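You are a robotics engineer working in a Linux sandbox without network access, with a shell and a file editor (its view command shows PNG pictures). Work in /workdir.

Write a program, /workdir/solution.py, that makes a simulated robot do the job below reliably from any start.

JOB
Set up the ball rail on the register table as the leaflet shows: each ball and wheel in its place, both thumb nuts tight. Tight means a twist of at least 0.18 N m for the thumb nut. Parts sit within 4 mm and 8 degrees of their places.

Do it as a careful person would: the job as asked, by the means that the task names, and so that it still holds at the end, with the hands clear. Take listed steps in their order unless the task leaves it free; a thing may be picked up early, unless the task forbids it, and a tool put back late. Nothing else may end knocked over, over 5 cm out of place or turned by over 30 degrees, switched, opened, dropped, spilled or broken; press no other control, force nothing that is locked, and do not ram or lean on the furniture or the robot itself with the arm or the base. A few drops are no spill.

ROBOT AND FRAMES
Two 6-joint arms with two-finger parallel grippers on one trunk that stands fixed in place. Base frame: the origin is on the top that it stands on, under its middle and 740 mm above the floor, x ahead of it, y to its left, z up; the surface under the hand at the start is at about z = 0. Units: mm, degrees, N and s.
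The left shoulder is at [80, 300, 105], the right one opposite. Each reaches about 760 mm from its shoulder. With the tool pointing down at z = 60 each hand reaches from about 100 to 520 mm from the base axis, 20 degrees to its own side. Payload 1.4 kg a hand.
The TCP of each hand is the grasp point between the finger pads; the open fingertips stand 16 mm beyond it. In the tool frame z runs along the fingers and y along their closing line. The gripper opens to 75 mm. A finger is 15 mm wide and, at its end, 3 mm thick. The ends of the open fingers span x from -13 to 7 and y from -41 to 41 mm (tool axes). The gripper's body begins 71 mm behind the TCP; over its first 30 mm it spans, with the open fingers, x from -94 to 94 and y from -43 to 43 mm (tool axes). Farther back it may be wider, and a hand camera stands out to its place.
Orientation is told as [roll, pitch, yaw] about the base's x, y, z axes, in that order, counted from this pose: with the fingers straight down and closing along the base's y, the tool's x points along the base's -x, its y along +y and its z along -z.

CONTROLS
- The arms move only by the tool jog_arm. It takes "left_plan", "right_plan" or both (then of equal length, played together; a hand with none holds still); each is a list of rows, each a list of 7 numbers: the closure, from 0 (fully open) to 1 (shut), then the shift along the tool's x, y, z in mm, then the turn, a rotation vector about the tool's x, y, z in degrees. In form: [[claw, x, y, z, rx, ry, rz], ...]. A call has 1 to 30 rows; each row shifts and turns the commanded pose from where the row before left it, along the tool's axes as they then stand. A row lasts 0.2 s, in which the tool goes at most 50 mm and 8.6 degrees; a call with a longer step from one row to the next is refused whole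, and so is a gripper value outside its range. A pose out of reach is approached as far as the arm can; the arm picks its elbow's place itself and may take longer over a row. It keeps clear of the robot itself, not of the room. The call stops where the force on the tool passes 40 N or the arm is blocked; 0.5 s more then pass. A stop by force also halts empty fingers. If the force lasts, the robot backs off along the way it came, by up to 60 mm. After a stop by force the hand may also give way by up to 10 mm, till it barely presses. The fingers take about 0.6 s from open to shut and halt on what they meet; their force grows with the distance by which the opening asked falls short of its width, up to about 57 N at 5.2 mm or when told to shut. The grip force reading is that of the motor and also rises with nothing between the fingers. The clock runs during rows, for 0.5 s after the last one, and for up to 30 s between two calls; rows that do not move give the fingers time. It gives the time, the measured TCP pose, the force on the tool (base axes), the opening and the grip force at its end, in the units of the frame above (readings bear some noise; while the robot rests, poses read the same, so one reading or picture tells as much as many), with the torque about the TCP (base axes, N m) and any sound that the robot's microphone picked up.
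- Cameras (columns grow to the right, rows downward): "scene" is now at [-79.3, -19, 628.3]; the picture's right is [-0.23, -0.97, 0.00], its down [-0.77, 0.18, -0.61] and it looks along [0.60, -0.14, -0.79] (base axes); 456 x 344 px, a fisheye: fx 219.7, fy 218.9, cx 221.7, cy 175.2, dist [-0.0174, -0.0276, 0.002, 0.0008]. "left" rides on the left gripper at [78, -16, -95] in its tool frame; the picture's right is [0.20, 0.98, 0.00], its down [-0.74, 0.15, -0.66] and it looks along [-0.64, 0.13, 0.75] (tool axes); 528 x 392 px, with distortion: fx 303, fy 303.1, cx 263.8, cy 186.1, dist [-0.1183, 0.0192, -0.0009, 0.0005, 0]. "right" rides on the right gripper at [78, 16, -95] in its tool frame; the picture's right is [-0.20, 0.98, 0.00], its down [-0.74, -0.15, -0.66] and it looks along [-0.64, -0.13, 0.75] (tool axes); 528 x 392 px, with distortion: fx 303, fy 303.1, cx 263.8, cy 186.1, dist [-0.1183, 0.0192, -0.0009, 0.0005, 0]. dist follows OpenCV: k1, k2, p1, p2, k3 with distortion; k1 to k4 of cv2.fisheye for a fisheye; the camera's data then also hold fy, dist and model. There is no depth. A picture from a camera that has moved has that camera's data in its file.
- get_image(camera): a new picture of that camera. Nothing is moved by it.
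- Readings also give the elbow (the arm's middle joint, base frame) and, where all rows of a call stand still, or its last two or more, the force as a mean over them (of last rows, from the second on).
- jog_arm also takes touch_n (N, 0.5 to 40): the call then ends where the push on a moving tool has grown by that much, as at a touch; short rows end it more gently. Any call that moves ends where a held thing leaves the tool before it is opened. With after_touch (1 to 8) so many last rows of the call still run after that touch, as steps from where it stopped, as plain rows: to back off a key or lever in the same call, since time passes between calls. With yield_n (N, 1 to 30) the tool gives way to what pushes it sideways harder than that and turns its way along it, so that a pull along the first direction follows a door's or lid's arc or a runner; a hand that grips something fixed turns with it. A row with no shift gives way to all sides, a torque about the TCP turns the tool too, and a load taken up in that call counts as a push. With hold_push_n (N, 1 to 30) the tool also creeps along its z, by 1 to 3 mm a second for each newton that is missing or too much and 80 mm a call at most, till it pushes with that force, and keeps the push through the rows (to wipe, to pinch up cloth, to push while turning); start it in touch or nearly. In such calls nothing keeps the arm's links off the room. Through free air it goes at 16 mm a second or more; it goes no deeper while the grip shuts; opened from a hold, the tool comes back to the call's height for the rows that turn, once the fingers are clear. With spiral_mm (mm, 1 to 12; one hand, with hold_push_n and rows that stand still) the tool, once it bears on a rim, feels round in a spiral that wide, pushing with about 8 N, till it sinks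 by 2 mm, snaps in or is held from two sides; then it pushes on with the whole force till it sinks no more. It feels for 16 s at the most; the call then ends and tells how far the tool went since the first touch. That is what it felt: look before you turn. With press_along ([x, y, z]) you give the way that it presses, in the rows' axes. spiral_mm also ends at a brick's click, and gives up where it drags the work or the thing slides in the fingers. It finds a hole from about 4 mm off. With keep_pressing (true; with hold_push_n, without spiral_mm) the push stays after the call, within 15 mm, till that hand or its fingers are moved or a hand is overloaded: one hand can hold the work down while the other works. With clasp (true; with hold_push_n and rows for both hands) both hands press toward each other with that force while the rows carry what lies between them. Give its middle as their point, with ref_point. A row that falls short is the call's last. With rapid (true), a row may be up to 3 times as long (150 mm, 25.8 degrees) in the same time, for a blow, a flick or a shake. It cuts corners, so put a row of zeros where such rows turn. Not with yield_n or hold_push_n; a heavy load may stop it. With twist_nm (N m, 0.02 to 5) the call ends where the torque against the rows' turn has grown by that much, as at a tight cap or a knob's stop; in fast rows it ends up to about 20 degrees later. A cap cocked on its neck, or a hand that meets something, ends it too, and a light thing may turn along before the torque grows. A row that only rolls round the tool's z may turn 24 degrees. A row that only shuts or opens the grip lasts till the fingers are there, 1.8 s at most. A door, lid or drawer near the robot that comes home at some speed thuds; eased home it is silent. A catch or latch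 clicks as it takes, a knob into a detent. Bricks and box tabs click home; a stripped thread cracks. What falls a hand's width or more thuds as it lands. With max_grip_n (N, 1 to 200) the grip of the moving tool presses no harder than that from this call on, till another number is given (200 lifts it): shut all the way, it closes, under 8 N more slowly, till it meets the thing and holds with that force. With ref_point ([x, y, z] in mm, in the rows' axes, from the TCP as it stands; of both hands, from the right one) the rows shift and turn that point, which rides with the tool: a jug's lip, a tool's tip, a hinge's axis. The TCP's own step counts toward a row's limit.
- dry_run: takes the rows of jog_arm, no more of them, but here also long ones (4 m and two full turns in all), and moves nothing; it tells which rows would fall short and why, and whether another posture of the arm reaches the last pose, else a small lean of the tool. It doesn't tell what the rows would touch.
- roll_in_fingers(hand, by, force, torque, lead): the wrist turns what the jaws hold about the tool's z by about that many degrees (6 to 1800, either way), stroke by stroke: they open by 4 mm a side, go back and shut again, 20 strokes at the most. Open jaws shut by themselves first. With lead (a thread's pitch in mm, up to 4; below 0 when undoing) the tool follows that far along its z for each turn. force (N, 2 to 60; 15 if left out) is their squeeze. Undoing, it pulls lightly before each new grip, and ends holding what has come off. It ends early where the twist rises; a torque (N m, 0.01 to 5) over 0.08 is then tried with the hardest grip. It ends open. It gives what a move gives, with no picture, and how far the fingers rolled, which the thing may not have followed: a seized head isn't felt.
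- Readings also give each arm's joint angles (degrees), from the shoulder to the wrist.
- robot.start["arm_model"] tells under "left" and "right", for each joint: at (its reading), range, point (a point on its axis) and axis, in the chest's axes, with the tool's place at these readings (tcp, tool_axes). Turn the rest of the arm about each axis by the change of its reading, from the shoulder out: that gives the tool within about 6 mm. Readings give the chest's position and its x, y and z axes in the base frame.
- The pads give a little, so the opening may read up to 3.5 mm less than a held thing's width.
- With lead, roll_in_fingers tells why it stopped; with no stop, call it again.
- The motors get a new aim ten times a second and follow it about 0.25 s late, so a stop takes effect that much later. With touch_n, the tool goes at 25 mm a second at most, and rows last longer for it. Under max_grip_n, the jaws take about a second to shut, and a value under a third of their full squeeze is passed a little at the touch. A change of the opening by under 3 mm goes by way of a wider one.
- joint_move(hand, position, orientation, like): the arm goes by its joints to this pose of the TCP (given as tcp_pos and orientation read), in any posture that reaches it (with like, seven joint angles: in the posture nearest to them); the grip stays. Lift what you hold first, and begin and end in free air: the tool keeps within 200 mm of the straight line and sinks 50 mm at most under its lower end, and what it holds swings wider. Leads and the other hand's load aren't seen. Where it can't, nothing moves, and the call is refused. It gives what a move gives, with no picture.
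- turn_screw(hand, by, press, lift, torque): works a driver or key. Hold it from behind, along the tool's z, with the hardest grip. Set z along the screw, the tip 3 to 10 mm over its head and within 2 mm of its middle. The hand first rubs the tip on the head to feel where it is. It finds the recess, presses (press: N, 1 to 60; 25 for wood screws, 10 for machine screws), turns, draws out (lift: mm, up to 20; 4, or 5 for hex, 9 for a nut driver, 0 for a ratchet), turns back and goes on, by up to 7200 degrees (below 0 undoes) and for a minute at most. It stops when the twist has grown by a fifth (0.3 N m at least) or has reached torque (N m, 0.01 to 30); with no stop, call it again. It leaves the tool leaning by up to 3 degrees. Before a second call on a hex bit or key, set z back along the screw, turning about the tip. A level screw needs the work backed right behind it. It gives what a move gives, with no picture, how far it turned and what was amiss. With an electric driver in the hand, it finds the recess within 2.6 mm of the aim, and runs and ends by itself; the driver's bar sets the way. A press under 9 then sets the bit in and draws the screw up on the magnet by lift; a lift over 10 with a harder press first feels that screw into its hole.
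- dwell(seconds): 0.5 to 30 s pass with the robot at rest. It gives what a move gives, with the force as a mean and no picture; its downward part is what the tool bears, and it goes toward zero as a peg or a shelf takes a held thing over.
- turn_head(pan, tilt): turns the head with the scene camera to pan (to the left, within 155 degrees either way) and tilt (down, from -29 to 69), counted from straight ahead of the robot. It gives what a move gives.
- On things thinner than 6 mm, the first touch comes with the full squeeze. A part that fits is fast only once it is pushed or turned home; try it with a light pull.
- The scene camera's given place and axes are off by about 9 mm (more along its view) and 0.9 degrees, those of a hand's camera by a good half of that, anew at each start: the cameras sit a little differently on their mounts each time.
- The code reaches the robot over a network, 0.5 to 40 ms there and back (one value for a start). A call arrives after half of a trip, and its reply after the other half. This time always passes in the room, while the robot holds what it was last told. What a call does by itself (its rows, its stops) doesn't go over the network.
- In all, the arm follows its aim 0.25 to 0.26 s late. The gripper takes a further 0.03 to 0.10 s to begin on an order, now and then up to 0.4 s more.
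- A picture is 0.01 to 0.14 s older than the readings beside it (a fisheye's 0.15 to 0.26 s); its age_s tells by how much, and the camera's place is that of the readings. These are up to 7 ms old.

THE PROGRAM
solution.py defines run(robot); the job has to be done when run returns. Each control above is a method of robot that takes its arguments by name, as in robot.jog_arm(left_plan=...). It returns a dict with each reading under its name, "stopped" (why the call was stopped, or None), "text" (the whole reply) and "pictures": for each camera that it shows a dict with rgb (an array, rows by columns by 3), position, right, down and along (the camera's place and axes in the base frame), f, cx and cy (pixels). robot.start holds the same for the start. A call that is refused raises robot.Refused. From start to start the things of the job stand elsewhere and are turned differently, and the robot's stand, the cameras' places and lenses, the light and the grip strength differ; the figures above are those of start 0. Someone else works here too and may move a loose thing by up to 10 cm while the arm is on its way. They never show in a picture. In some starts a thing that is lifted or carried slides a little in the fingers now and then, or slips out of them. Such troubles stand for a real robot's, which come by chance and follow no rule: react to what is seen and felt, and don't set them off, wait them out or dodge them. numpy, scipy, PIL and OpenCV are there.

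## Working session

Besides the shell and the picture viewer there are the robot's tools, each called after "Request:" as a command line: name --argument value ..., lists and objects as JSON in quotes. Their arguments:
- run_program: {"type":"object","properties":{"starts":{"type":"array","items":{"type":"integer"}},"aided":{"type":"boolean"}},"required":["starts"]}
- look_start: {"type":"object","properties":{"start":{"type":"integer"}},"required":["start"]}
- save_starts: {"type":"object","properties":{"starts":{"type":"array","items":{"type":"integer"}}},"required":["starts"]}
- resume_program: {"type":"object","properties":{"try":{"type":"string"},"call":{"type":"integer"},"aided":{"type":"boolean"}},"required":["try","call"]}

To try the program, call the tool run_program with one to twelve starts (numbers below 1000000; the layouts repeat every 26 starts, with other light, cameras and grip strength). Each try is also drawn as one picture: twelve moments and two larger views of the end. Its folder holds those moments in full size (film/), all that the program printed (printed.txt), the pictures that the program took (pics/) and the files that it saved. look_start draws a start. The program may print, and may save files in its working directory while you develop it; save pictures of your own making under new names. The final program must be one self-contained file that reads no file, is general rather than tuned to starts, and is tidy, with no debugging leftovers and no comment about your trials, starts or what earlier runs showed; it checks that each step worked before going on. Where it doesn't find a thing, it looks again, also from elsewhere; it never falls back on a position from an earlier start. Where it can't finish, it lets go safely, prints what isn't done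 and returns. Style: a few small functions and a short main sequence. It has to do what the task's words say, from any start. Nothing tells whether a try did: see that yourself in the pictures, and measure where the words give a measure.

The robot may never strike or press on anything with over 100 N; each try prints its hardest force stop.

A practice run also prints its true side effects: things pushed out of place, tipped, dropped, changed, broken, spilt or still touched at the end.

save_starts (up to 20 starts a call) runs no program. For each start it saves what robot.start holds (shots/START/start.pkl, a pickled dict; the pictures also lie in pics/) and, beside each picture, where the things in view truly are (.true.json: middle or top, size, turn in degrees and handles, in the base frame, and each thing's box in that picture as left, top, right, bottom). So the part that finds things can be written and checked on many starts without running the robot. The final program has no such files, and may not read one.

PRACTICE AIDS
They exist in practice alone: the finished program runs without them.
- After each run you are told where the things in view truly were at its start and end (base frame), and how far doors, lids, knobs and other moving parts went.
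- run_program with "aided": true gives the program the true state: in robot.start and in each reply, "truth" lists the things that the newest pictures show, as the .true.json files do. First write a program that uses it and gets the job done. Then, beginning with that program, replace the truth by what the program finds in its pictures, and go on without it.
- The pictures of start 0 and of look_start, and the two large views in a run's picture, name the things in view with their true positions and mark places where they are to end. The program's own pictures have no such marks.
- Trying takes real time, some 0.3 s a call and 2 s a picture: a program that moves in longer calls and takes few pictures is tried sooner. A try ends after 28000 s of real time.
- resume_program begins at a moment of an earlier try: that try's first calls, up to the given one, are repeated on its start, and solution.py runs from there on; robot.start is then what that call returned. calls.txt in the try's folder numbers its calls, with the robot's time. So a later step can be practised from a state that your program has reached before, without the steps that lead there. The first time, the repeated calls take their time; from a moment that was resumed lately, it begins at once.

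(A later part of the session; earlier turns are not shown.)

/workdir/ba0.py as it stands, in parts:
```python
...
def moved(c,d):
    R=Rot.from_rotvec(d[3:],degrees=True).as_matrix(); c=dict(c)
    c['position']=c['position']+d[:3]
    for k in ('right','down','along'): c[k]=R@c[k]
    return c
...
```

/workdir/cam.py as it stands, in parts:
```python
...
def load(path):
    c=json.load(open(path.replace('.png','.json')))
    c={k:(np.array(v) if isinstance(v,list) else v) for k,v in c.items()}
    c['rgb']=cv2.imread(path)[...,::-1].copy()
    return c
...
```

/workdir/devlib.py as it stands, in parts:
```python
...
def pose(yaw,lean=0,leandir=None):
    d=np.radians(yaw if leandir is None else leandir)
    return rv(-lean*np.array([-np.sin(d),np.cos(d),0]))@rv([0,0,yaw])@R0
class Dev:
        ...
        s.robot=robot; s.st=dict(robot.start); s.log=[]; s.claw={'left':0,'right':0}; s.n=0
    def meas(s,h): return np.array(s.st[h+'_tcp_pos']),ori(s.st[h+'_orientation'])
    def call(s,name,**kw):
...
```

View /workdir/v/m.png

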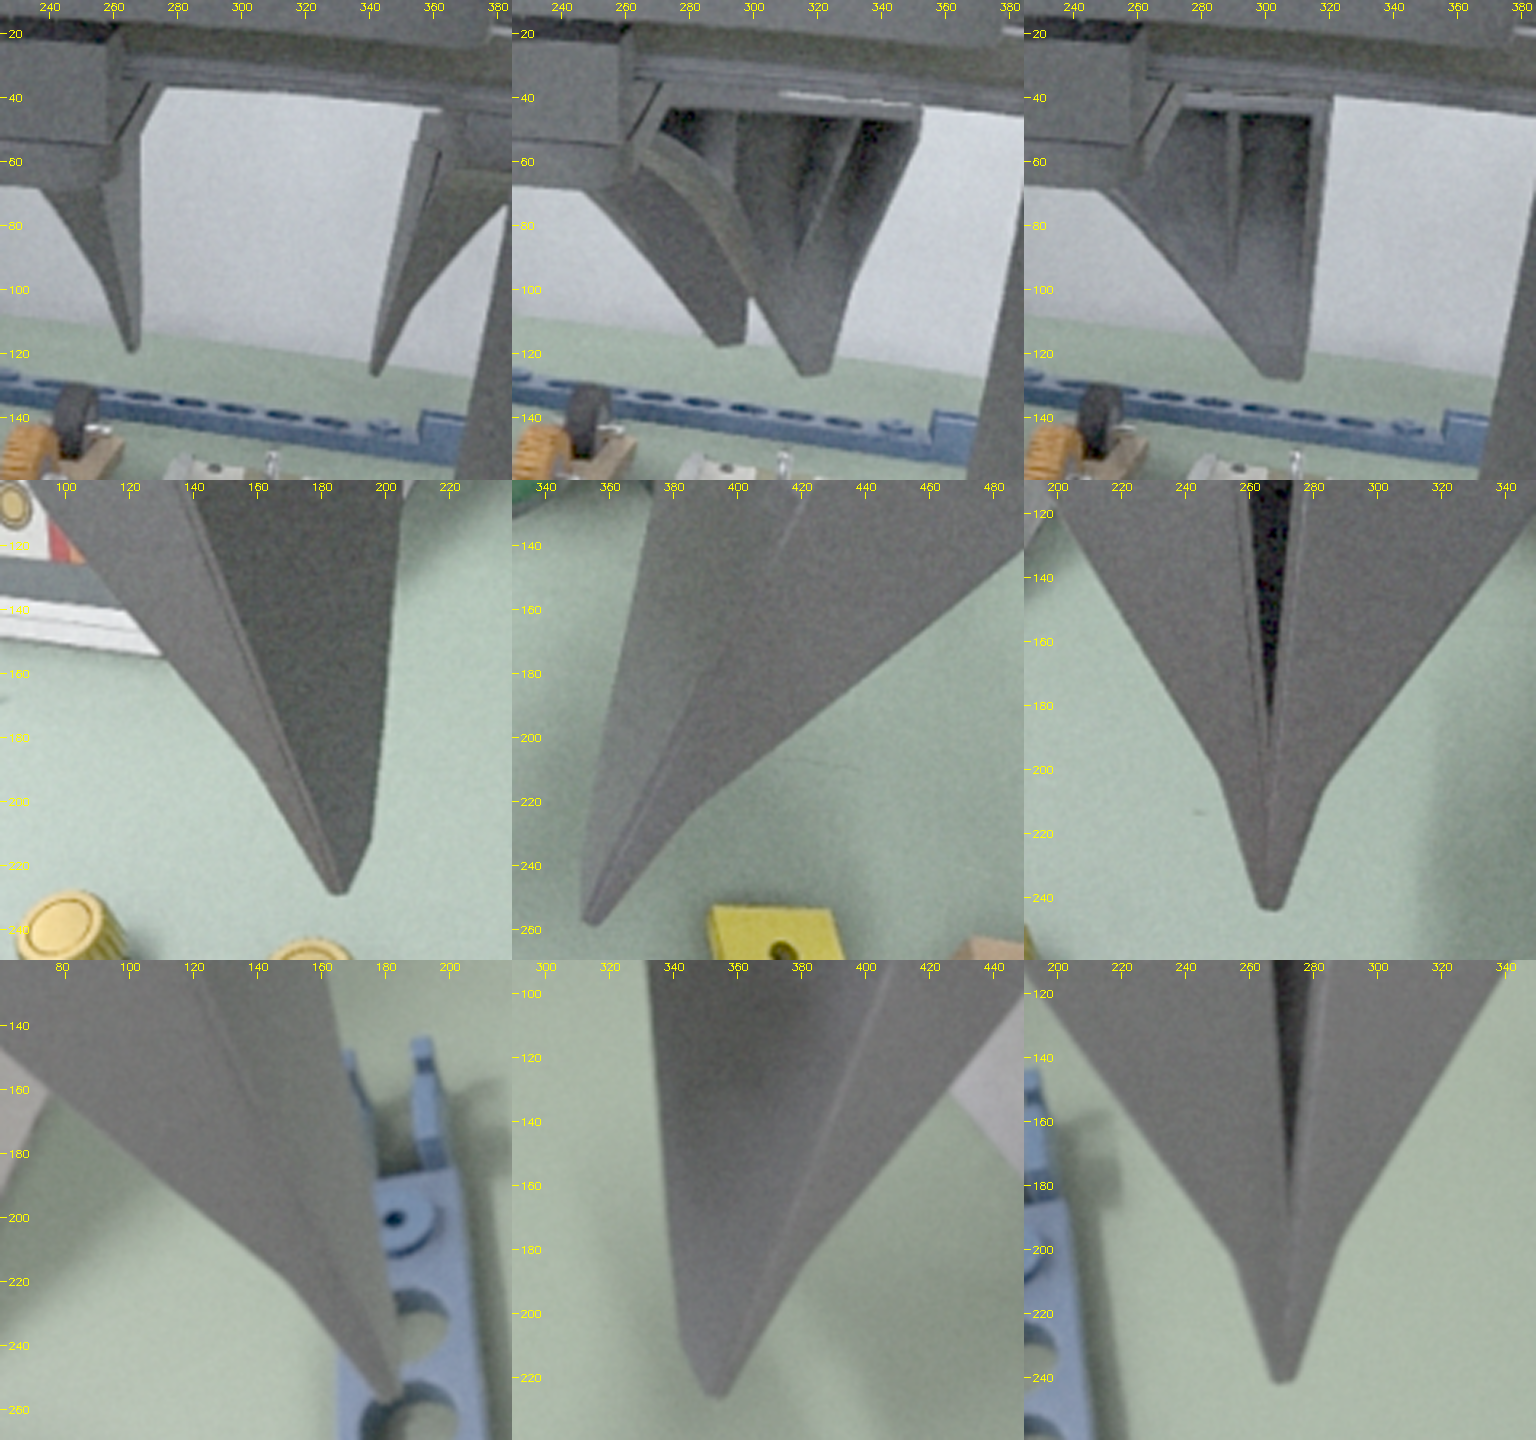

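```bash
cd /workdir && cat > vision.py <<'EOF'
import cv2
import numpy as np
from scipy.spatial.transform import Rotation

X, Y, Z = np.eye(3)


# ---------------------------------------------------------------- frames

def unit(v):
    return v / (np.linalg.norm(v, axis=-1, keepdims=True) + 1e-12)


def turn(rotvec):
    return Rotation.from_rotvec(rotvec, degrees=True).as_matrix()


def rotvec(R):
    return Rotation.from_matrix(R).as_rotvec(degrees=True)


def frame(p=(0, 0, 0), R=np.eye(3)):
    T = np.eye(4)
    T[:3, :3], T[:3, 3] = R, p
    return T


def inv(T):
    return frame(-T[:3, :3].T @ T[:3, 3], T[:3, :3].T)


def apply(T, points):
    return np.asarray(points, float) @ T[:3, :3].T + T[:3, 3]


def nudge(d):
    """The frame of a small step: a shift in mm, then a rotation vector in degrees."""
    return frame(d[:3], turn(d[3:]))


def step_of(T):
    return np.r_[T[:3, 3], rotvec(T[:3, :3])]


# ---------------------------------------------------------------- pictures

class Picture:
    """A camera picture with its lens and the camera's pose."""

    def __init__(self, data):
        self.rgb = cv2.GaussianBlur(data["rgb"].astype(np.float32), (0, 0), 0.6)
        self.f = np.array([data["f"], data["fy"]])
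        self.c = np.array([data["cx"], data["cy"]])
        self.dist, self.fisheye = np.array(data["dist"], float), data["model"] == "fisheye"
        axes = np.array([data["right"], data["down"], data["along"]]).T
        self.pose = frame(data["position"], Rotation.from_matrix(axes).as_matrix())
        self.hidden = np.zeros(self.rgb.shape[:2], np.uint8)

    def pixels(self, q):
        """Pixels of points given in the camera's frame."""
        d = self.dist
        if self.fisheye:
            r = np.hypot(q[..., 0], q[..., 1]) + 1e-9
            t = np.arctan2(r, q[..., 2])
            xy = q[..., :2] * (t * np.polyval([*d[::-1], 1], t * t) / r)[..., None]
        else:
            a, b = np.moveaxis(q[..., :2] / np.maximum(q[..., 2:], 1e-3), -1, 0)
            r2 = np.minimum(a * a + b * b, 2.5)
            k = 1 + d[0] * r2 + d[1] * r2 ** 2 + d[4] * r2 ** 3
            xy = np.stack([a * k + 2 * d[2] * a * b + d[3] * (r2 + 2 * a * a),
                           b * k + d[2] * (r2 + 2 * b * b) + 2 * d[3] * a * b], -1)
        return np.clip(xy * self.f + self.c, -9999, 9999)

    def project(self, points):
        return self.pixels(apply(inv(self.pose), points))

    def sample(self, uv):
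        uv = uv.astype(np.float32)
        return cv2.remap(self.rgb, uv[..., 0], uv[..., 1], cv2.INTER_LINEAR, borderMode=cv2.BORDER_REPLICATE)

    def shows(self, uv, rim=4):
        h, w = self.hidden.shape
        u, v = np.moveaxis(np.round(uv).astype(int), -1, 0)
        inside = (u >= rim) & (u < w - rim) & (v >= rim) & (v < h - rim)
        return inside & (self.hidden[np.clip(v, 0, h - 1), np.clip(u, 0, w - 1)] == 0)

    def hide(self, points, rim=3):
        """Leave out of all fits what the convex hull of these points covers."""
        points = np.asarray(points, float)
        q = apply(inv(self.pose), points[:, None, None] + np.linspace(0, 1, 9)[:, None] * (points - points[:, None])[:, :, None])
        q = q.reshape(-1, 3)
        q = q[q[:, 2] > 10]
        if len(q) > 2:
            hull = cv2.convexHull(np.round(self.pixels(q)).astype(np.int32))
            cv2.fillConvexPoly(self.hidden, hull, 1)
            cv2.polylines(self.hidden, [hull], True, 1, 2 * rim)


# ---------------------------------------------------------------- outlines
# An outline is an array with one row for each sample of an edge: its point, its direction, the way
# to its inner side, the normals of the two faces that meet in it, the colour that grows toward the
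# inner side, and (radius of its rounding, length it stands for, weight).

def edge(points, tangent, inward, colour, faces=None, radius=0.0, weight=1.0):
    points = np.asarray(points, float)
    spacing = np.linalg.norm(points[1] - points[0])
    one, two = faces if faces is not None else (0 * Z, 0 * Z)
    parts = points, tangent, inward, one, two, colour, (radius, spacing, weight)
    return np.stack([np.broadcast_to(np.asarray(a, float), points.shape) for a in parts], 1)


def line(a, b, inward, colour, spacing=2.5, **kw):
    a, b = np.array(a, float), np.array(b, float)
    n = max(2, int(np.linalg.norm(b - a) / spacing))
    return edge(a + (b - a) * ((np.arange(n) + 0.5) / n)[:, None], unit(b - a), inward, colour, **kw)


def circle(centre, r, axis=Z, n=24):
    """Points of a circle, its directions there and the ways out from its centre."""
    u = unit(np.cross(axis, X if abs(axis[0]) < 0.7 else Y))
    angle = np.arange(n)[:, None] * 2 * np.pi / n
    out = np.cos(angle) * u + np.sin(angle) * np.cross(axis, u)
    return np.asarray(centre, float) + r * out, np.cross(axis, out), out


def disc(centre, r, colour, axis=Z, n=24, **kw):
    points, tangent, out = circle(centre, r, axis, n)
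    return edge(points, tangent, -out, colour, **kw)


def polygon(corners, colour, **kw):
    """A flat patch; its corners run anticlockwise as seen from above."""
    corners = np.array(corners, float)
    return np.concatenate([line(a, b, np.cross(Z, unit(b - a)), colour, **kw)
                           for a, b in zip(corners, np.roll(corners, -1, 0))])


def block(low, high, colour, **kw):
    """The contour of a box: those of its edges show that part a seen face from an unseen one."""
    box, parts = np.array([low, high], float), []
    for k in range(3):
        i, j = (k + 1) % 3, (k + 2) % 3
        for a, b in ((0, 0), (0, 1), (1, 0), (1, 1)):
            ends = box.copy()
            ends[:, i], ends[:, j] = box[a, i], box[b, j]
            one, two = np.eye(3)[i] * (2 * a - 1), np.eye(3)[j] * (2 * b - 1)
            parts.append(line(*ends, -one - two, colour, faces=(one, two), **kw))
    return np.concatenate(parts)


def drum(a, b, r, colour, n=32, **kw):
    """The contour of a cylinder from a to b."""
    a, b = np.array(a, float), np.array(b, float)
    axis, parts = unit(b - a), []
    for centre, cap in ((a, -axis), (b, axis)):
        points, tangent, out = circle(centre, r, axis, n)
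        parts.append(edge(points, tangent, -out - cap, colour, faces=(out, cap), **kw))
    return np.concatenate(parts + [rod(a, b, r, colour, **kw)])


def rod(a, b, r, colour, **kw):
    """The two straight sides of a cylinder; an edge with no inner side has it on its left."""
    return np.concatenate([line(p, q, 0 * Z, colour, 2.0, radius=r, **kw) for p, q in ((a, b), (b, a))])


def placed(T, outline):
    out = outline.copy()
    out[:, :5] = outline[:, :5] @ T[:3, :3].T
    out[:, 0] += T[:3, 3]
    return out


def seen_edges(pic, outline, T):
    """The samples that show with the thing at T: points, pixels, inward normals, colours, weights."""
    to_cam = inv(pic.pose) @ T
    p, tangent, inward, one, two, colour, extra = np.moveaxis(outline, 1, 0)
    sight = unit(inv(to_cam)[:3, 3] - p)
    side = unit(np.cross(tangent, sight))
    side *= np.where(np.sum(side * inward, 1) < 0, -1, 1)[:, None]
    p = p - extra[:, :1] * side
    q = apply(to_cam, p)
    uv = pic.pixels(q)
    along = pic.pixels(apply(to_cam, p + 0.1 * tangent)) - uv
    normal = unit(along[:, ::-1] * [1, -1])
    normal *= np.sign(np.sum(normal * (pic.pixels(apply(to_cam, p + 0.1 * side)) - uv), 1))[:, None]
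    weight = extra[:, 2] * np.minimum(1, np.linalg.norm(along, axis=1) * extra[:, 1] * 10 / 2.5)
    keep = (np.sum(one * sight, 1) * np.sum(two * sight, 1) <= 0) & (q[:, 2] > 30) & pic.shows(uv)
    return p[keep], uv[keep], normal[keep], colour[keep], weight[keep], np.flatnonzero(keep)


def find_edges(pic, uv, normal, colour, reach):
    """How far along each normal the picture's edge lies (pixels), and how clear it is (0 to 1)."""
    s = np.arange(-reach - 1.0, reach + 1.1, 0.5)
    spots = uv[:, None] + s[:, None] * normal[:, None]
    aside = (normal[:, ::-1] * [1, -1])[:, None]
    profile = np.einsum("nsc,nc->ns", sum(pic.sample(spots + k * aside) for k in (-1, 0, 1)) / 3, colour)
    slope = profile[:, 2:] - profile[:, :-2]
    s, mid = s[2:-2], slope[:, 1:-1]
    peak = (mid >= slope[:, :-2]) & (mid > slope[:, 2:]) & (mid > 0) & pic.shows(spots[:, 2:-2], 1)
    k = np.argmax(peak * np.sqrt(np.abs(mid)) * np.exp(-0.5 * (s / reach) ** 2), 1)
    rows = np.arange(len(uv))
    before, top, after = (slope[rows, k + i] for i in range(3))
    offset = s[k] + 0.25 * np.clip((after - before) / (2 * top - before - after + 1e-6), -1, 1)
    return offset, peak[rows, k] * top ** 2 / (top ** 2 + 3.0 ** 2)


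def refine(pic, outline, T, spread, expected=None, reaches=(7, 4, 2.5, 2)):
    """Fit the outline's pose to the picture's edges, starting at T.

    spread: how far (mm, degrees; own axes) the pose may be expected to differ from the expected one.
    Returns the pose and the share of the outline that lies on an edge of the picture.
    """
    expected, hold, share = T if expected is None else expected, np.diag(1 / np.square(spread)), 0.0
    for reach in reaches:
        p, uv, normal, colour, weight, _ = seen_edges(pic, outline, T)
        if len(p) < 8:
            return T, 0.0
        offset, clear = find_edges(pic, uv, normal, colour, reach)
        goal = np.sum(uv * normal, 1) + offset

        def misfit(pose):
            return np.sum(pic.project(apply(pose, p)) * normal, 1) - goal

        miss = -offset
        J = np.stack([(misfit(T @ nudge(d)) - miss) / 0.01 for d in 0.01 * np.eye(6)], 1)
        for scale in (reach / 2, reach / 3, reach / 4, reach / 5):
            w = weight * clear / (1 + (miss / scale) ** 2) ** 2 / 0.5 ** 2
            T = T @ nudge(-np.linalg.solve(J.T * w @ J + hold, J.T @ (w * miss) + hold @ step_of(inv(expected) @ T)))
            miss = misfit(T)
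        share = np.sum(weight * clear * (np.abs(miss) < 1)) / np.sum(weight)
    return T, share


def search(pic, outline, T, pixels, degrees):
    """Poses near T, as from a turned camera, at which the outline best lies on the picture's edges."""
    p, uv, normal, colour, weight, _ = seen_edges(pic, outline, T)
    if len(p) < 8:
        return []
    pick = np.linspace(0, len(p) - 1, min(len(p), 250)).astype(int)
    uv, normal, colour, weight = uv[pick], normal[pick], colour[pick], weight[pick]
    soft = cv2.GaussianBlur(pic.rgb, (0, 0), 1.3)
    slopes = np.concatenate([cv2.Sobel(soft, -1, 1, 0), cv2.Sobel(soft, -1, 0, 1)], 2) / 8 * (pic.hidden == 0)[..., None]
    pad = int(pixels) + 60
    slopes = np.pad(slopes, ((pad, pad), (pad, pad), (0, 0)))
    n, found = int(pixels) // 2 * 2, []
    for roll in np.arange(-degrees, degrees + 0.1, 1.5):
        spin = turn([0, 0, roll])[:2, :2]
        score = 0
        for (u, v), (a, b), c, w in zip(np.round((uv - pic.c) @ spin.T + pic.c + pad).astype(int), normal @ spin.T, colour, weight):
            patch = slopes[v - n:v + n + 1:2, u - n:u + n + 1:2] @ np.array([[*(a * c), *(b * c)], [*(b * c), *(-a * c)]], np.float32).T
            score = score + w * np.clip((patch[..., 0] - np.abs(patch[..., 1])) / 3, 0, 1)
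        score = score.astype(np.float32)
        for v, u in np.argwhere(score == cv2.dilate(score, np.ones((7, 7)))):
            found.append((score[v, u], np.degrees((n - 2 * v) / pic.f[1]), np.degrees((2 * u - n) / pic.f[0]), roll))
    return [pic.pose @ frame(R=turn(angles)) @ inv(pic.pose) @ T for _, *angles in sorted(found, reverse=True)[:5]]


def fit(pic, outline, T, spread, pixels=0, degrees=0):
    """The best pose of an outline expected at T, sought that many pixels and degrees around it."""
    starts = [T] + (search(pic, outline, T, pixels, degrees) if pixels else [])
    return max((refine(pic, outline, start, spread, T) for start in starts), key=lambda result: result[1])
EOF
cat > dv.py <<'EOF'
from vision import *
import pickle, json
np.set_printoptions(suppress=True,precision=2,linewidth=200)
DOWN=np.diag([-1.,1,-1])
def tool(st,h): return frame(st[h+'_tcp_pos'],Rotation.from_euler('xyz',st[h+'_orientation'],degrees=True).as_matrix()@DOWN)
def draw(pic,items,sc=2,flip=True,gamma=.75):
    im=(255*(np.clip(pic.rgb,0,255)/255)**gamma).astype(np.uint8)[...,::-1].copy()
    im[pic.hidden>0]=im[pic.hidden>0]*0.7+np.array([40,0,0])
    im=cv2.resize(im,None,fx=sc,fy=sc,interpolation=cv2.INTER_CUBIC)
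    for o,T in items:
        p,uv,n,c,w,_=seen_edges(pic,o,T)
        if len(p)==0: continue
        off,cl=find_edges(pic,uv,n,c,2)
        for q,a,b in zip(uv,off,cl):
            cv2.circle(im,tuple(np.round(((q+.5)*sc-.5)*8).astype(int)),8,(0,255,0) if abs(a)<1 and b>.4 else (0,0,255),-1,cv2.LINE_AA,3)
    return im[::-1,::-1].copy() if flip and not pic.fisheye else im
def sheet(ims,path,cols=3):
    H=max(i.shape[0] for i in ims);W=max(i.shape[1] for i in ims)
    M=np.zeros(((len(ims)+cols-1)//cols*H,cols*W,3),np.uint8)
    for k,i in enumerate(ims): M[k//cols*H:k//cols*H+i.shape[0],k%cols*W:k%cols*W+i.shape[1]]=i
    cv2.imwrite(path,M)
def label(im,t): cv2.putText(im,str(t),(3,14),0,0.5,(0,255,255),1); return im
EOF
cat > fing0.py <<'EOF'
from dv import *
from scipy.optimize import least_squares
L=pickle.load(open('runs/005_start1/log.pkl','rb'))
# picture-left finger in the turned picture is the +y finger
obs={0:dict(A1=(185.5,228.5),B1=(195.5,212),K1=(158,187),U1=(76,62),F1=(208,66),A2=(355,258),K2=(384,223),U2=(510,111)),
     2:dict(A1=(227,237),K1=(206,194),U1=(138,72),F1=(251,70),A2=(308,250),K2=(331,213),U2=(431,97)),
     5:dict(A1=(264.5,243.5),A2=(268.5,243.5),K1=(250,200),K2=(283,206),U1=(189,78),U2=(359,90)),
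     7:dict(A2=(354,226),B2=(342,207),K2=(380,186),U2=(470,56),F2=(329,58),A1=(182,256),K1=(150,221),U1=(23,102)),
     9:dict(A2=(311,235),K2=(331,193),U2=(414,66),F2=(287,59),A1=(229,248),K1=(204,211),U1=(107,90)),
     12:dict(A1=(268,241.5),A2=(272,241.5),K1=(255,211),K2=(289,205),U1=(180,82),U2=(356,76))}
names='ABKUF'
x0=np.r_[5.5,1,16, -5.5,0,16, 6.5,6.5,-5, 8,25,-55, -35,2,-50, np.zeros(12)]
def res(x):
    V=dict(zip(names,x[:15].reshape(5,3))); r=[]
    for i,o in obs.items():
        e=L[i]; h=e['cam']; pic=P[i]; M=inv(tool(e['st'],h))@pic.pose@nudge(x[15:21] if h=='left' else x[21:27])
        for n,uv in o.items():
            v=V[n[0]]+[0,e['st'][h+'_width']/2,0]
            if n[1]=='2': v=v*[1,-1,1]
            r+=list(pic.pixels(apply(inv(M),v))-(np.array([527,391])-uv))
    return np.r_[r,x[15:]/np.tile([3,3,3,.3,.3,.3],2),(V['A'][2]-16)*5,(V['B'][2]-16)*5,V['B'][1]*5]
P={i:Picture(L[i]['pic']) for i in obs}
s=least_squares(res,x0,loss='soft_l1'); print(s.x[:15].reshape(5,3),s.x[15:].reshape(2,6)); print(s.fun)
EOF
python3 fing0.py
```

```text
[[  6.4    0.87  15.96]
 [ -4.98  -0.06  16.03]
 [  6.83   6.23 -10.37]
 [  4.7   23.23 -58.03]
 [-54.59   3.65 -33.19]] [[ 3.43 -1.63  0.03 -0.35  0.04 -0.21]
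 [ 0.98  0.01  3.08  0.56  0.07 -0.05]]
[ 0.75 -0.29  0.31  1.36 -1.06 -0.45  0.09 -4.47 -0.34  0.6   0.16 -0.17 -2.41 -0.03  5.36 -0.16 -0.83  0.75 -2.14 -0.84  3.53  3.33  0.62  1.38  0.76 -0.1   1.21 -1.03  4.77 -1.32 -0.56  0.64 -0.44
 -0.03 -1.23 -1.6  -1.11 -0.77  0.33  6.3  -1.45  1.23  0.48 -0.2  -0.37 -0.55 -1.89  1.87 -1.97 -3.85 -0.43 -0.36  2.18 -0.56  1.53  0.17 -2.53 -1.34  1.66  0.43 -0.64  0.52  0.95  3.77  0.74 -2.8
  0.87 -0.8  -2.52 -1.17 -1.29 -0.65  0.3  -0.62  0.35  0.08  0.82  6.1   1.13  5.41  0.64  0.31 -2.01 10.54  1.14 -0.54  0.01 -1.16  0.14 -0.69  0.33  0.    1.03  1.87  0.24 -0.18 -0.19  0.14 -0.28]
```

```bash
cd /workdir && cat >> dv.py <<'EOF'
def global_fit(items,fn,x,sx,iters=(4,3,2,2,2),verbose=True):
    """items: dicts with pics [(pic,key)], T, T0, spread ; fn(x,key)->outline; all pics of an item share T"""
    x=np.array(x,float); x0=x.copy(); n=len(x)
    for reach in iters:
        H=np.diag(1/np.square(sx)); g=H@(x-x0); back=[]; tot=[]; cache={}
        for it in items:
            A=np.zeros((n+6,n+6)); b=np.zeros(n+6); T=it['T']
            for pic,key in it['pics']:
                if key not in cache: cache[key]=[fn(x,key)]+[fn(x+1e-4*e,key) for e in np.eye(n)]
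                O=cache[key]
                p,uv,nr,c,w,idx=seen_edges(pic,O[0],T)
                if len(p)<5: continue
                off,cl=find_edges(pic,uv,nr,c,reach)
                Jx=[]
                eye=(inv(T)@pic.pose)[:3,3]
                for o in O[1:]:
                    if o.shape!=O[0].shape: Jx.append(np.zeros(len(p))); continue
                    o=o[idx]; sight=unit(eye-o[:,0]); side=unit(np.cross(o[:,1],sight)); side*=np.where(np.sum(side*o[:,2],1)<0,-1,1)[:,None]
                    Jx.append(np.sum((pic.project(apply(T,o[:,0]-o[:,6,:1]*side))-uv)*nr,1)/1e-4)
                Jp=[np.sum((pic.project(apply(T@nudge(d),p))-uv)*nr,1)/.01 for d in .01*np.eye(6)]
                J=np.stack(Jx+Jp,1); ww=w*cl/(1+(off/(reach/3))**2)**2/.25
                A+=J.T*ww@J; b+=J.T@(ww*-off); tot+=list(off[cl>.5])
            hold=np.diag(1/np.square(it['spread'])); A[n:,n:]+=hold; b[n:]+=hold@step_of(inv(it['T0'])@T)
            Ki=np.linalg.inv(A[n:,n:]); H+=A[:n,:n]-A[:n,n:]@Ki@A[n:,:n]; g+=b[:n]-A[:n,n:]@Ki@b[n:]
            back.append((Ki,A[n:,:n],b[n:]))
        dx=-np.linalg.solve(H,g); x+=dx
        for it,(Ki,B,b) in zip(items,back): it['T']=it['T']@nudge(-Ki@(b+B@dx))
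        if verbose: print(reach,len(tot),'mad',round(1.48*np.median(np.abs(tot)),3),x)
    print('sd',np.sqrt(np.diag(np.linalg.inv(H))))
    return x
EOF
cat > fing1.py <<'EOF'
from dv import *
DARK=-np.ones(3)/3
def fingers(x,w):
    xa,ya,xb,xk,yk,zk,xu,yu,xf,yf=x
    parts=[]
    for s in (1,-1):
        m=np.array([1,s,1]); o=np.array([0,w/2,0])
        A,A2,B,K,U,F=[(np.array(v)+o)*m for v in ((xa,0,16),(xa,ya,16),(xb,0,16),(xk,yk,zk),(xu,yu,-45),(xf,yf,-20))]
        parts+=[line(A2,K,-Y*s,DARK,1.5),line(K,U,-Y*s,DARK,1.5),line(A,A2,-Z,DARK,0.6)]
        if w>45: parts+=[line(B,F,Y*s,DARK,1.5),line(A,B,Y*s,DARK,1.5)]
    return np.concatenate(parts)
def inhand(data,st,h):
    p=Picture(data); p.pose=inv(tool(st,h))@p.pose; return p
x=[6.4,1.9,-5,6.8,6.2,-10.4,5.5,18.6,-41,2.7]
items=[]
sp=[3,3,3,.4,.4,.4]
def add(pics):
    pic,w=pics[0]
    T,sh=fit(pic,fingers(x,w),np.eye(4),[5,5,5,.5,.5,.5],24,0)
    items.append(dict(pics=pics,T=T,T0=np.eye(4),spread=sp,sh=sh))
L=pickle.load(open('runs/005_start1/log.pkl','rb'))
for h in ('left','right'):
    add([(inhand(e['pic'],e['st'],h),e['st'][h+'_width']) for e in L if e['cam']==h and e['tag']!='step'][:12])
L=pickle.load(open('runs/004_start0/log.pkl','rb'))
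for h in ('left','right'):
    add([(inhand(e['pic'],e['st'],h),e['st'][h+'_width']) for e in L if e['cam']==h][:8])
for s in range(2,20):
    d=pickle.load(open(f'shots/{s}/start.pkl','rb'))
    for h in ('left','right'): add([(inhand(d['pictures'][h],d,h),d[h+'_width'])])
print(np.array([i['sh'] for i in items]))
x=global_fit(items,fingers,x,[2]*10,(4,3,3,2,2,2))
S=np.array([step_of(i['T']) for i in items]); print(S[:12]); print(S[::2].mean(0),S[1::2].mean(0),S.std(0))
sheet([draw(i['pics'][0][0],[(fingers(x,i['pics'][0][1]),i['T'])],1.5)[:450] for i in items[:8]],'v/m.png',2)
EOF
python3 fing1.py
```

```text
[0.63 0.57 0.65 0.67 0.55 0.55 0.57 0.63 0.58 0.62 0.69 0.65 0.54 0.6  0.58 0.63 0.53 0.45 0.59 0.58 0.5  0.68 0.59 0.68 0.51 0.66 0.52 0.45 0.6  0.56 0.66 0.56 0.57 0.65 0.39 0.61 0.58 0.66 0.57
 0.64]
4 10365 mad 1.052 [  5.93   1.91  -6.37   5.66   7.06 -11.42   5.49  19.67 -37.98   1.42]
3 10458 mad 0.725 [  5.84   2.15  -6.81   5.54   7.33 -11.36   5.97  20.18 -37.89   1.21]
3 10925 mad 0.569 [  5.56   2.48  -7.04   5.49   7.45 -11.2    5.98  20.68 -38.44   1.27]
2 10859 mad 0.435 [  5.49   2.64  -7.15   5.44   7.53 -11.09   5.71  21.16 -38.73   1.33]
2 10851 mad 0.372 [  5.46   2.71  -7.21   5.4    7.58 -11.02   5.45  21.52 -38.88   1.37]
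2 10833 mad 0.348 [  5.45   2.74  -7.25   5.39   7.61 -10.99   5.27  21.77 -38.9    1.38]
sd [0.42 0.02 0.42 0.42 0.04 0.1  0.43 0.09 0.45 0.04]
[[-1.83 -2.75  2.26  0.05  0.99 -0.06]
 [ 0.16 -1.84 -0.44  0.29  0.28 -0.12]
 [ 1.51  2.69 -3.03  0.16  0.8  -0.44]
 [-7.1  -2.86 -7.11 -0.53 -0.08  0.54]
 [-5.16  1.17  4.16 -0.1  -0.13  0.14]
 [ 5.68 -1.22 -3.93  0.1  -0.12 -0.05]
 [ 5.79  1.48 -4.74  0.4   0.01 -0.2 ]
 [-3.6   2.09 -3.44  0.23  0.12  0.01]
 [ 0.44  0.55 -1.98  0.06 -0.3  -0.27]
 [-5.15 -6.64  4.39  0.32 -0.39  0.16]
 [ 4.47  1.7  -1.33 -0.48 -0.09 -0.23]
 [-5.6   4.31  7.73  0.16 -0.53 -0.03]]
[-0.93  0.68 -0.94  0.01  0.05 -0.11] [ 0.62 -0.04 -0.88 -0.07 -0.09  0.09] [4.3  3.26 4.46 0.32 0.45 0.29]
```

View /workdir/v/m.png

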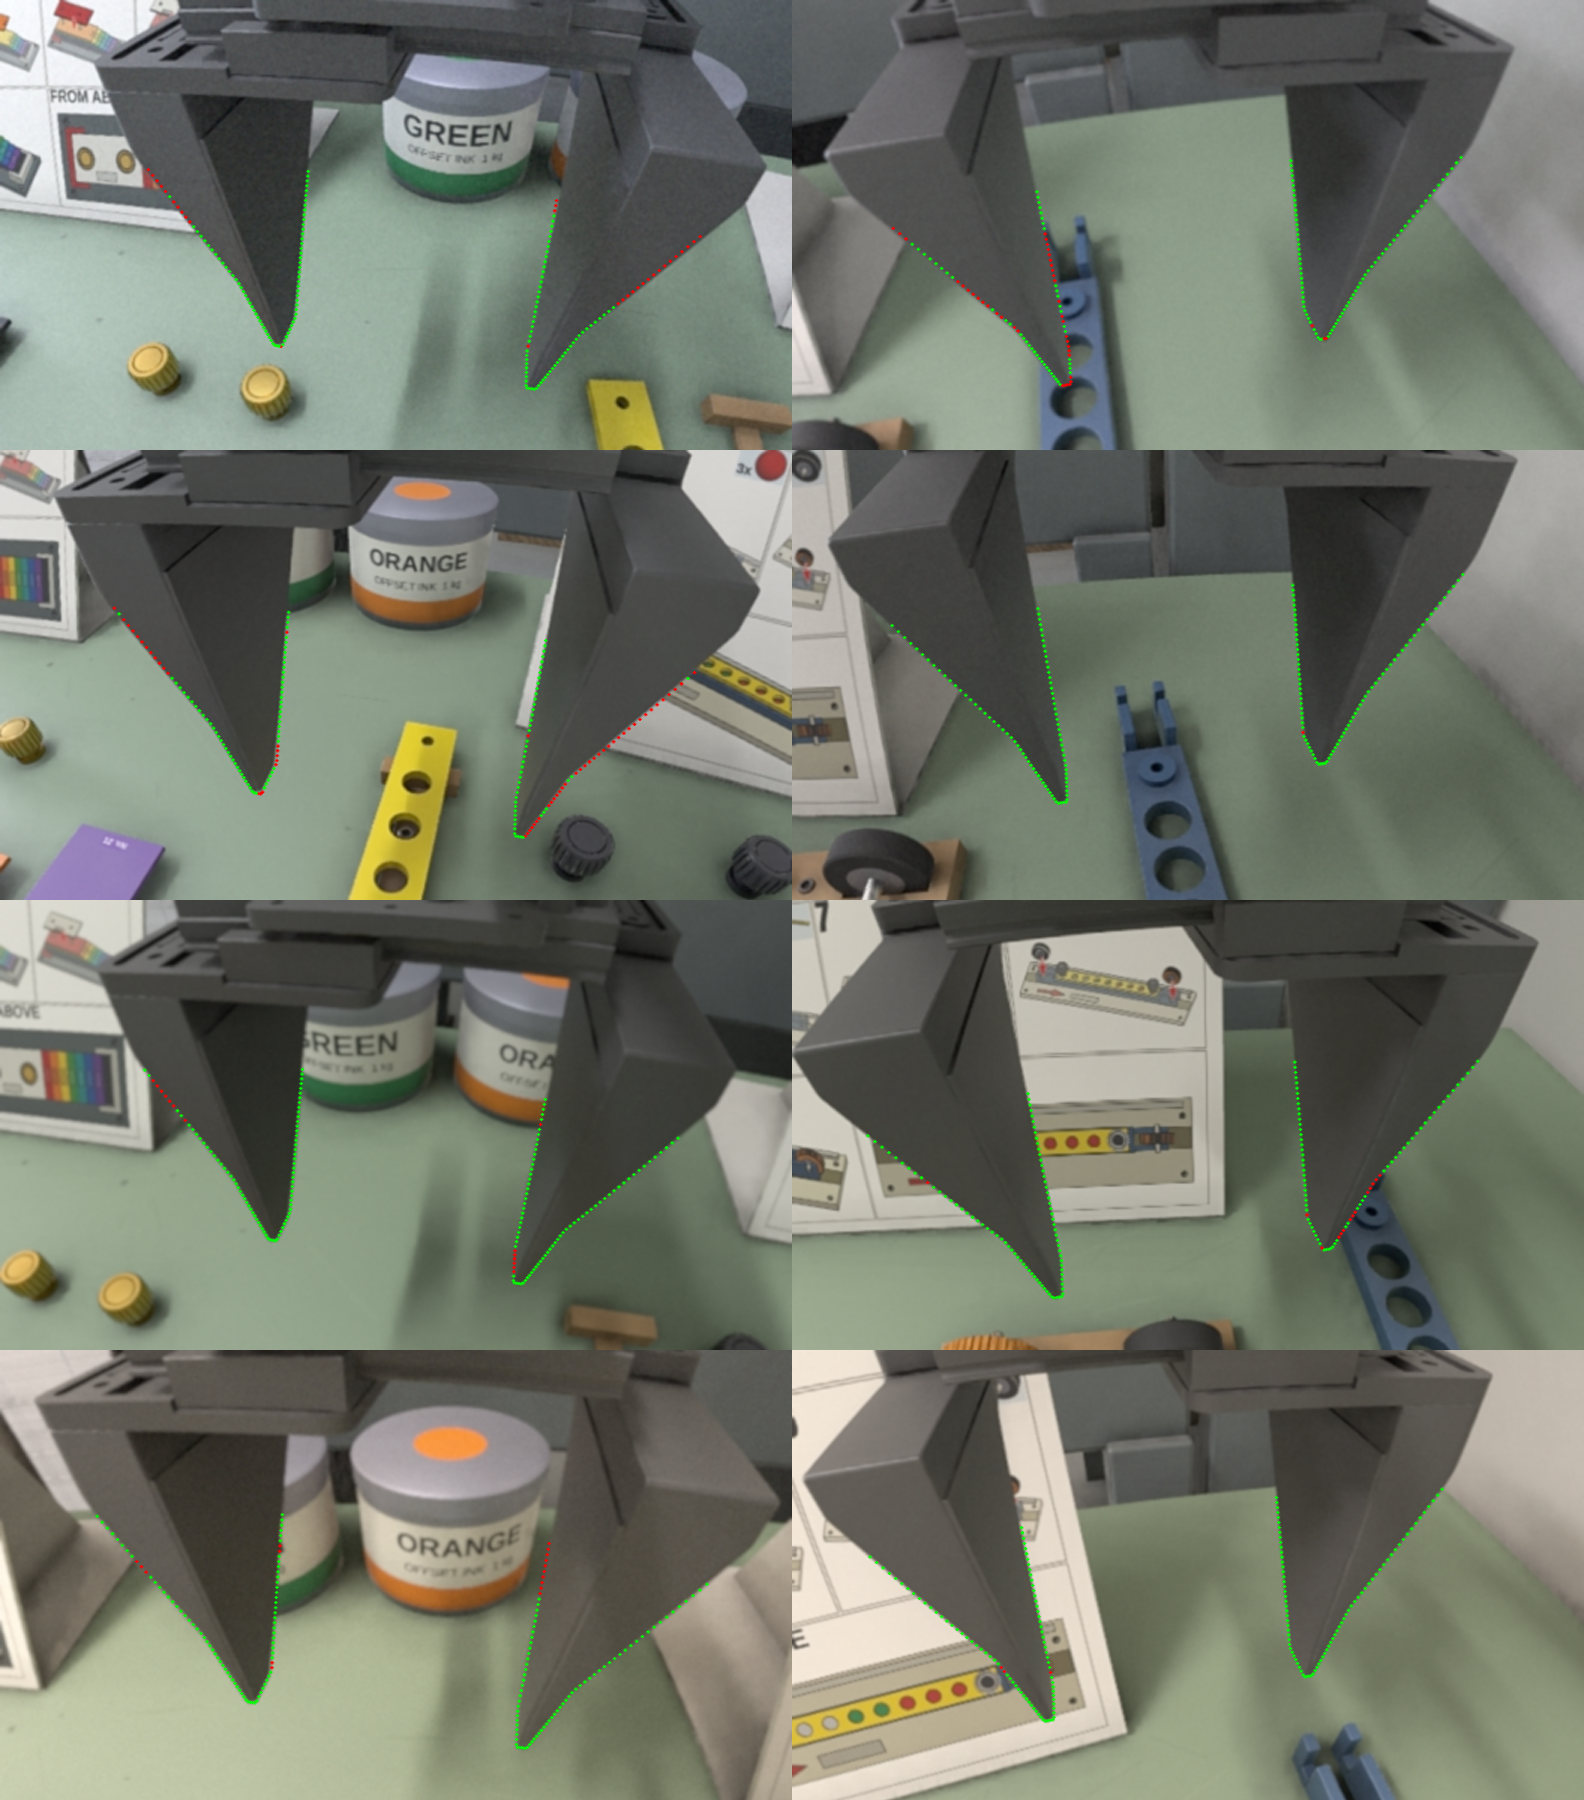

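```bash
cd /workdir && sed -i 's/^x=\[6.4.*/x=[5.45,2.8,-7.3,5.4,7.65,-11,5.2,22,-39,1.4]/; s/(4,3,3,2,2,2))/(4,4,4,3,3,3,3,2,2,2,2))/; s/\[2\]\*10/[10]*10/; s/^sp=.*/sp=[4,4,4,.4,.4,.4]/' fing1.py && python3 fing1.py
```

```text
[0.94 0.79 0.96 0.96 0.86 0.87 0.84 0.95 0.9  0.91 0.92 0.86 0.85 0.83 0.87 0.88 0.86 0.6  0.88 0.78 0.77 0.94 0.9  0.97 0.83 0.93 0.82 0.84 0.86 0.8  0.95 0.83 0.83 0.94 0.52 0.86 0.91 0.95 0.9
 0.82]
4 11250 mad 0.352 [  5.25   2.78  -7.43   5.28   7.57 -11.03   5.19  21.75 -39.12   1.36]
4 11267 mad 0.349 [  5.24   2.78  -7.39   5.3    7.56 -11.04   5.3   21.63 -39.01   1.33]
4 11264 mad 0.35 [  5.24   2.78  -7.37   5.3    7.56 -11.04   5.31  21.61 -38.97   1.31]
3 11195 mad 0.359 [  5.24   2.78  -7.38   5.3    7.56 -11.05   5.31  21.61 -38.91   1.3 ]
3 11191 mad 0.348 [  5.24   2.78  -7.39   5.31   7.55 -11.06   5.32  21.61 -38.88   1.3 ]
3 11193 mad 0.344 [  5.24   2.78  -7.39   5.32   7.55 -11.06   5.33  21.6  -38.87   1.3 ]
3 11198 mad 0.346 [  5.24   2.78  -7.4    5.32   7.55 -11.07   5.34  21.59 -38.87   1.3 ]
2 10823 mad 0.319 [  5.24   2.79  -7.44   5.33   7.55 -11.06   5.34  21.61 -38.79   1.29]
2 10812 mad 0.306 [  5.24   2.79  -7.48   5.33   7.54 -11.06   5.34  21.61 -38.76   1.29]
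2 10805 mad 0.298 [  5.24   2.79  -7.5    5.33   7.54 -11.06   5.33  21.62 -38.75   1.29]
2 10806 mad 0.293 [  5.24   2.79  -7.52   5.34   7.54 -11.06   5.34  21.61 -38.74   1.29]
sd [0.63 0.02 0.63 0.63 0.03 0.09 0.63 0.08 0.65 0.04]
[[-1.6  -2.66  2.24  0.21  0.06  0.27]
 [ 0.26 -1.82 -0.35  0.34  0.24 -0.04]
 [ 1.81  2.79 -3.37  0.37  0.17 -0.1 ]
 [-6.93 -2.83 -7.12 -0.4  -0.16  0.57]
 [-5.02  1.13  4.11 -0.14 -0.09  0.07]
 [ 5.84 -1.22 -3.96  0.12 -0.03 -0.06]
 [ 5.91  1.44 -4.76  0.34  0.08 -0.28]
 [-3.43  2.09 -3.49  0.25  0.19 -0.  ]
 [ 0.59  0.54 -2.    0.04 -0.22 -0.28]
 [-4.97 -6.58  4.29  0.34 -0.31  0.19]
 [ 4.63  1.68 -1.36 -0.5  -0.01 -0.23]
 [-5.42  4.3   7.65  0.18 -0.48 -0.06]]
[-0.82  0.71 -0.88 -0.01  0.04 -0.1 ] [ 0.82 -0.04 -0.97 -0.01 -0.07  0.04] [4.31 3.28 4.5  0.3  0.31 0.29]
```

```bash
cd /workdir && cat >> dv.py <<'EOF'
DARK=-np.ones(3)/3
def finger_outline(w):
    parts=[]
    for s in (1,-1):
        A,A2,B,K,U,F=(np.array([(5.3,0,16),(5.3,2.8,16),(-7.5,0,16),(5.3,7.55,-11.05),(5.3,21.6,-45),(-38.7,1.3,-20)])+[0,w/2,0])*[1,s,1]
        parts+=[line(A2,K,-Y*s,DARK,1.5),line(K,U,-Y*s,DARK,1.5),line(A,A2,-Z,DARK,0.6),line(B,F,Y*s,DARK,1.5),line(A,B,Y*s,DARK,1.5)]
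    return np.concatenate(parts)
def hide_hand(pic,T,w):
    for s in (1,-1):
        for part in ([(5.3,0,16),(5.3,2.8,16),(-7.5,0,16),(5.3,7.6,-11),(-39,1.3,-20),(5.3,0,-11)],
                     [(5.3,7.6,-11),(5.3,0,-11),(-39,1.3,-20),(-60,1.5,-45),(-60,2,-70),(6,29,-58),(6,29,-75),(6,3,-75)]):
            pic.hide(apply(T,(np.array(part)+[0,w/2,0])*[1,s,1]))
    pic.hide(apply(T,[(x,y,z) for x in (-30,8) for y in (-75,75) for z in (-90,-60)]))
def mount(L,h):
    E=[e for e in L if e['cam']==h and e['st'][h+'_width']>74]
    pic=Picture(dict(E[0]['pic'],rgb=np.mean([e['pic']['rgb'] for e in E],0))); pic.pose=inv(tool(E[0]['st'],h))@pic.pose
    T,sh=fit(pic,finger_outline(75),np.eye(4),[5,5,5,.4,.4,.4],24,0)
    return inv(T)@pic.pose,sh
def handpic(e,M):
    h=e['cam']; pic=Picture(e['pic']); T=tool(e['st'],h); pic.pose=T@M[h]; hide_hand(pic,T,e['st'][h+'_width']); return pic
EOF
cat > tab1.py <<'EOF'
from dv import *
import time
RED=np.array([1,-.7,-.3]); STEEL=np.array([-.5,-.5,1])*2; LIGHT=-DARK
def table(x,key=None):
    z=14; sw,sl,ax,a0,a1,a2,aw,ah,bx0,bx1,by,br,bz,wr,wz,x0,x1,yl,sr,sx=x
    parts=[line((sx+s*sw,-200,z),(sx+s*sw,200,z),-s*X,DARK) for s in (1,-1)]
    parts+=[polygon([(ax,a2,z),(ax+ah,a1,z),(ax+aw,a1,z),(ax+aw,a0,z),(ax-aw,a0,z),(ax-aw,a1,z),(ax-ah,a1,z)],RED,spacing=1.5)]
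    for bx in (bx0,bx1):
        for s in (1,-1): parts.append(disc((bx,s*by,bz),br,DARK,n=14))
    for s in (1,-1):
        parts.append(drum((0,s*114,z),(0,s*114,wz),wr,STEEL,n=24)[:48])
        parts.append(rod((0,s*114,20),(0,s*114,48),sr,STEEL,weight=.3))
    c=[(x0,-yl),(x1,-yl),(x1,yl),(x0,yl)]
    for a,b in zip(c,c[1:]+c[:1]):
        a,b=np.array([*a,11.]),np.array([*b,11.]); inw=np.cross(Z,unit(b-a))
        parts.append(line(a,b,inw,LIGHT,4,radius=sl,faces=(Z,-inw),weight=.3))
    return np.concatenate(parts)
x=[14,3,-41,169,131,100,4,12,-48,28,198,4.3,15,9,15.5,-59,45,207,3,0]
if __name__=='__main__':
    items=[]
    for run in ('004_start0','005_start1'):
        L=pickle.load(open(f'runs/{run}/log.pkl','rb')); M={h:mount(L,h)[0] for h in ('left','right')}; ns=0
        for e in L:
            if e['cam']=='scene' or 'claw' in e['tag']: continue
            if e['tag']=='step':
                ns+=1
                if ns>2: continue
            pic=handpic(e,M); T0=frame((255,-40,0))
            if len(seen_edges(pic,table(x),T0)[0])<200: continue
            t=time.time(); T,sh=fit(pic,table(x),T0,[30,30,30,5,5,5],50,6); print(run,e['cam'],round(sh,2),step_of(inv(T0)@T),round(time.time()-t,2))
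            items.append(dict(pics=[(pic,0)],T=T,T0=T0,spread=[30,30,30,5,5,5],e=e,run=run,sh=sh))
    sheet([label(draw(i['pics'][0][0],[(table(x),i['T'])],.75),round(i['sh'],2)) for i in items[:24]],'v/m.png',4)
    pickle.dump(items,open('tab_items.pkl','wb'))
EOF
python3 tab1.py
```

```text
004_start0 right 0.82 [ 3.23 -1.62 -1.71  0.36  2.7  -2.12] 0.16
004_start0 right 0.86 [ 2.99 -8.95 -4.98 -0.73  1.99 -2.63] 0.17
004_start0 right 0.81 [ 0.54 -9.47 -3.53 -1.1   2.09 -2.13] 0.18
004_start0 right 0.84 [  2.81 -11.59  -5.22  -0.81  -2.38  -2.43] 0.2
004_start0 right 0.83 [  3.9  -10.02  -5.71  -0.92  -1.55  -2.46] 0.17
004_start0 right 0.84 [ -0.95 -10.11  -1.22  -1.59  -0.79  -2.34] 0.17
004_start0 right 0.85 [ 2.03 -7.32 -2.25 -1.27 -2.38 -2.41] 0.17
004_start0 right 0.83 [ -4.08 -11.65   3.18  -2.04   2.    -2.49] 0.17
004_start0 right 0.82 [ 1.79 -9.84 -2.91 -0.77  2.16 -2.53] 0.17
004_start0 right 0.85 [  5.88 -10.54  -7.05  -0.29   1.62  -1.9 ] 0.16
004_start0 right 0.86 [ 2.09 -5.68 -2.36 -2.51 -0.1  -1.67] 0.15
004_start0 right 0.85 [  2.36 -12.97  -9.23  -1.63   2.43  -2.46] 0.17
004_start0 right 0.89 [  4.92 -15.33  -9.21  -1.85   2.15  -2.61] 0.17
004_start0 left 0.87 [-0.9   2.88 -1.52  0.65  0.4  -1.91] 0.2
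004_start0 left 0.88 [ 3.32 -3.58 -1.75  0.63 -6.21 -1.81] 0.18
004_start0 left 0.85 [-1.45  3.46 -4.49  0.74  0.17 -1.61] 0.17
004_start0 left 0.89 [-1.17 -0.67 -3.66  0.9   0.18 -1.81] 0.16
004_start0 left 0.89 [-0.29 -1.51 -2.68  0.68 -0.46 -1.87] 0.14
005_start1 left 0.83 [ -3.19 -13.76  11.35  -3.24  -1.23  -0.42] 0.19
005_start1 left 0.83 [ -3.2  -13.67  11.34  -3.22  -1.14  -0.42] 0.17
005_start1 left 0.82 [ -3.42 -13.8   11.37  -3.22  -1.25  -0.51] 0.17
005_start1 right 0.81 [ 7.16  5.45  0.66  1.91 -2.8  -0.97] 0.16
005_start1 right 0.86 [ 5.14  8.49 -0.64  1.61 -2.93 -0.59] 0.16
005_start1 right 0.8 [ 2.09 10.09  1.9   1.89 -0.49 -0.53] 0.19
005_start1 right 0.88 [ 4.08 12.17 -1.99  1.9  -8.68 -0.65] 0.19
005_start1 right 0.86 [ 2.01 13.78  2.26  2.75 -4.62 -0.69] 0.2
005_start1 right 0.95 [ 2.87 11.8   7.94  2.37 -7.68 -0.92] 0.18
005_start1 right 0.9 [ 3.   11.31  5.84  1.62 -5.26 -0.7 ] 0.18
005_start1 right 0.85 [ 3.58 14.28  1.87  2.62 -4.64 -1.36] 0.21
005_start1 right 0.82 [ 4.29  8.85  0.88  1.78 -1.14 -0.95] 0.2
005_start1 right 0.89 [-5.21 17.94  0.1   2.75 -4.   -0.74] 0.18
005_start1 right 0.88 [-4.79 17.77  0.06  2.89 -3.91 -0.78] 0.19
```

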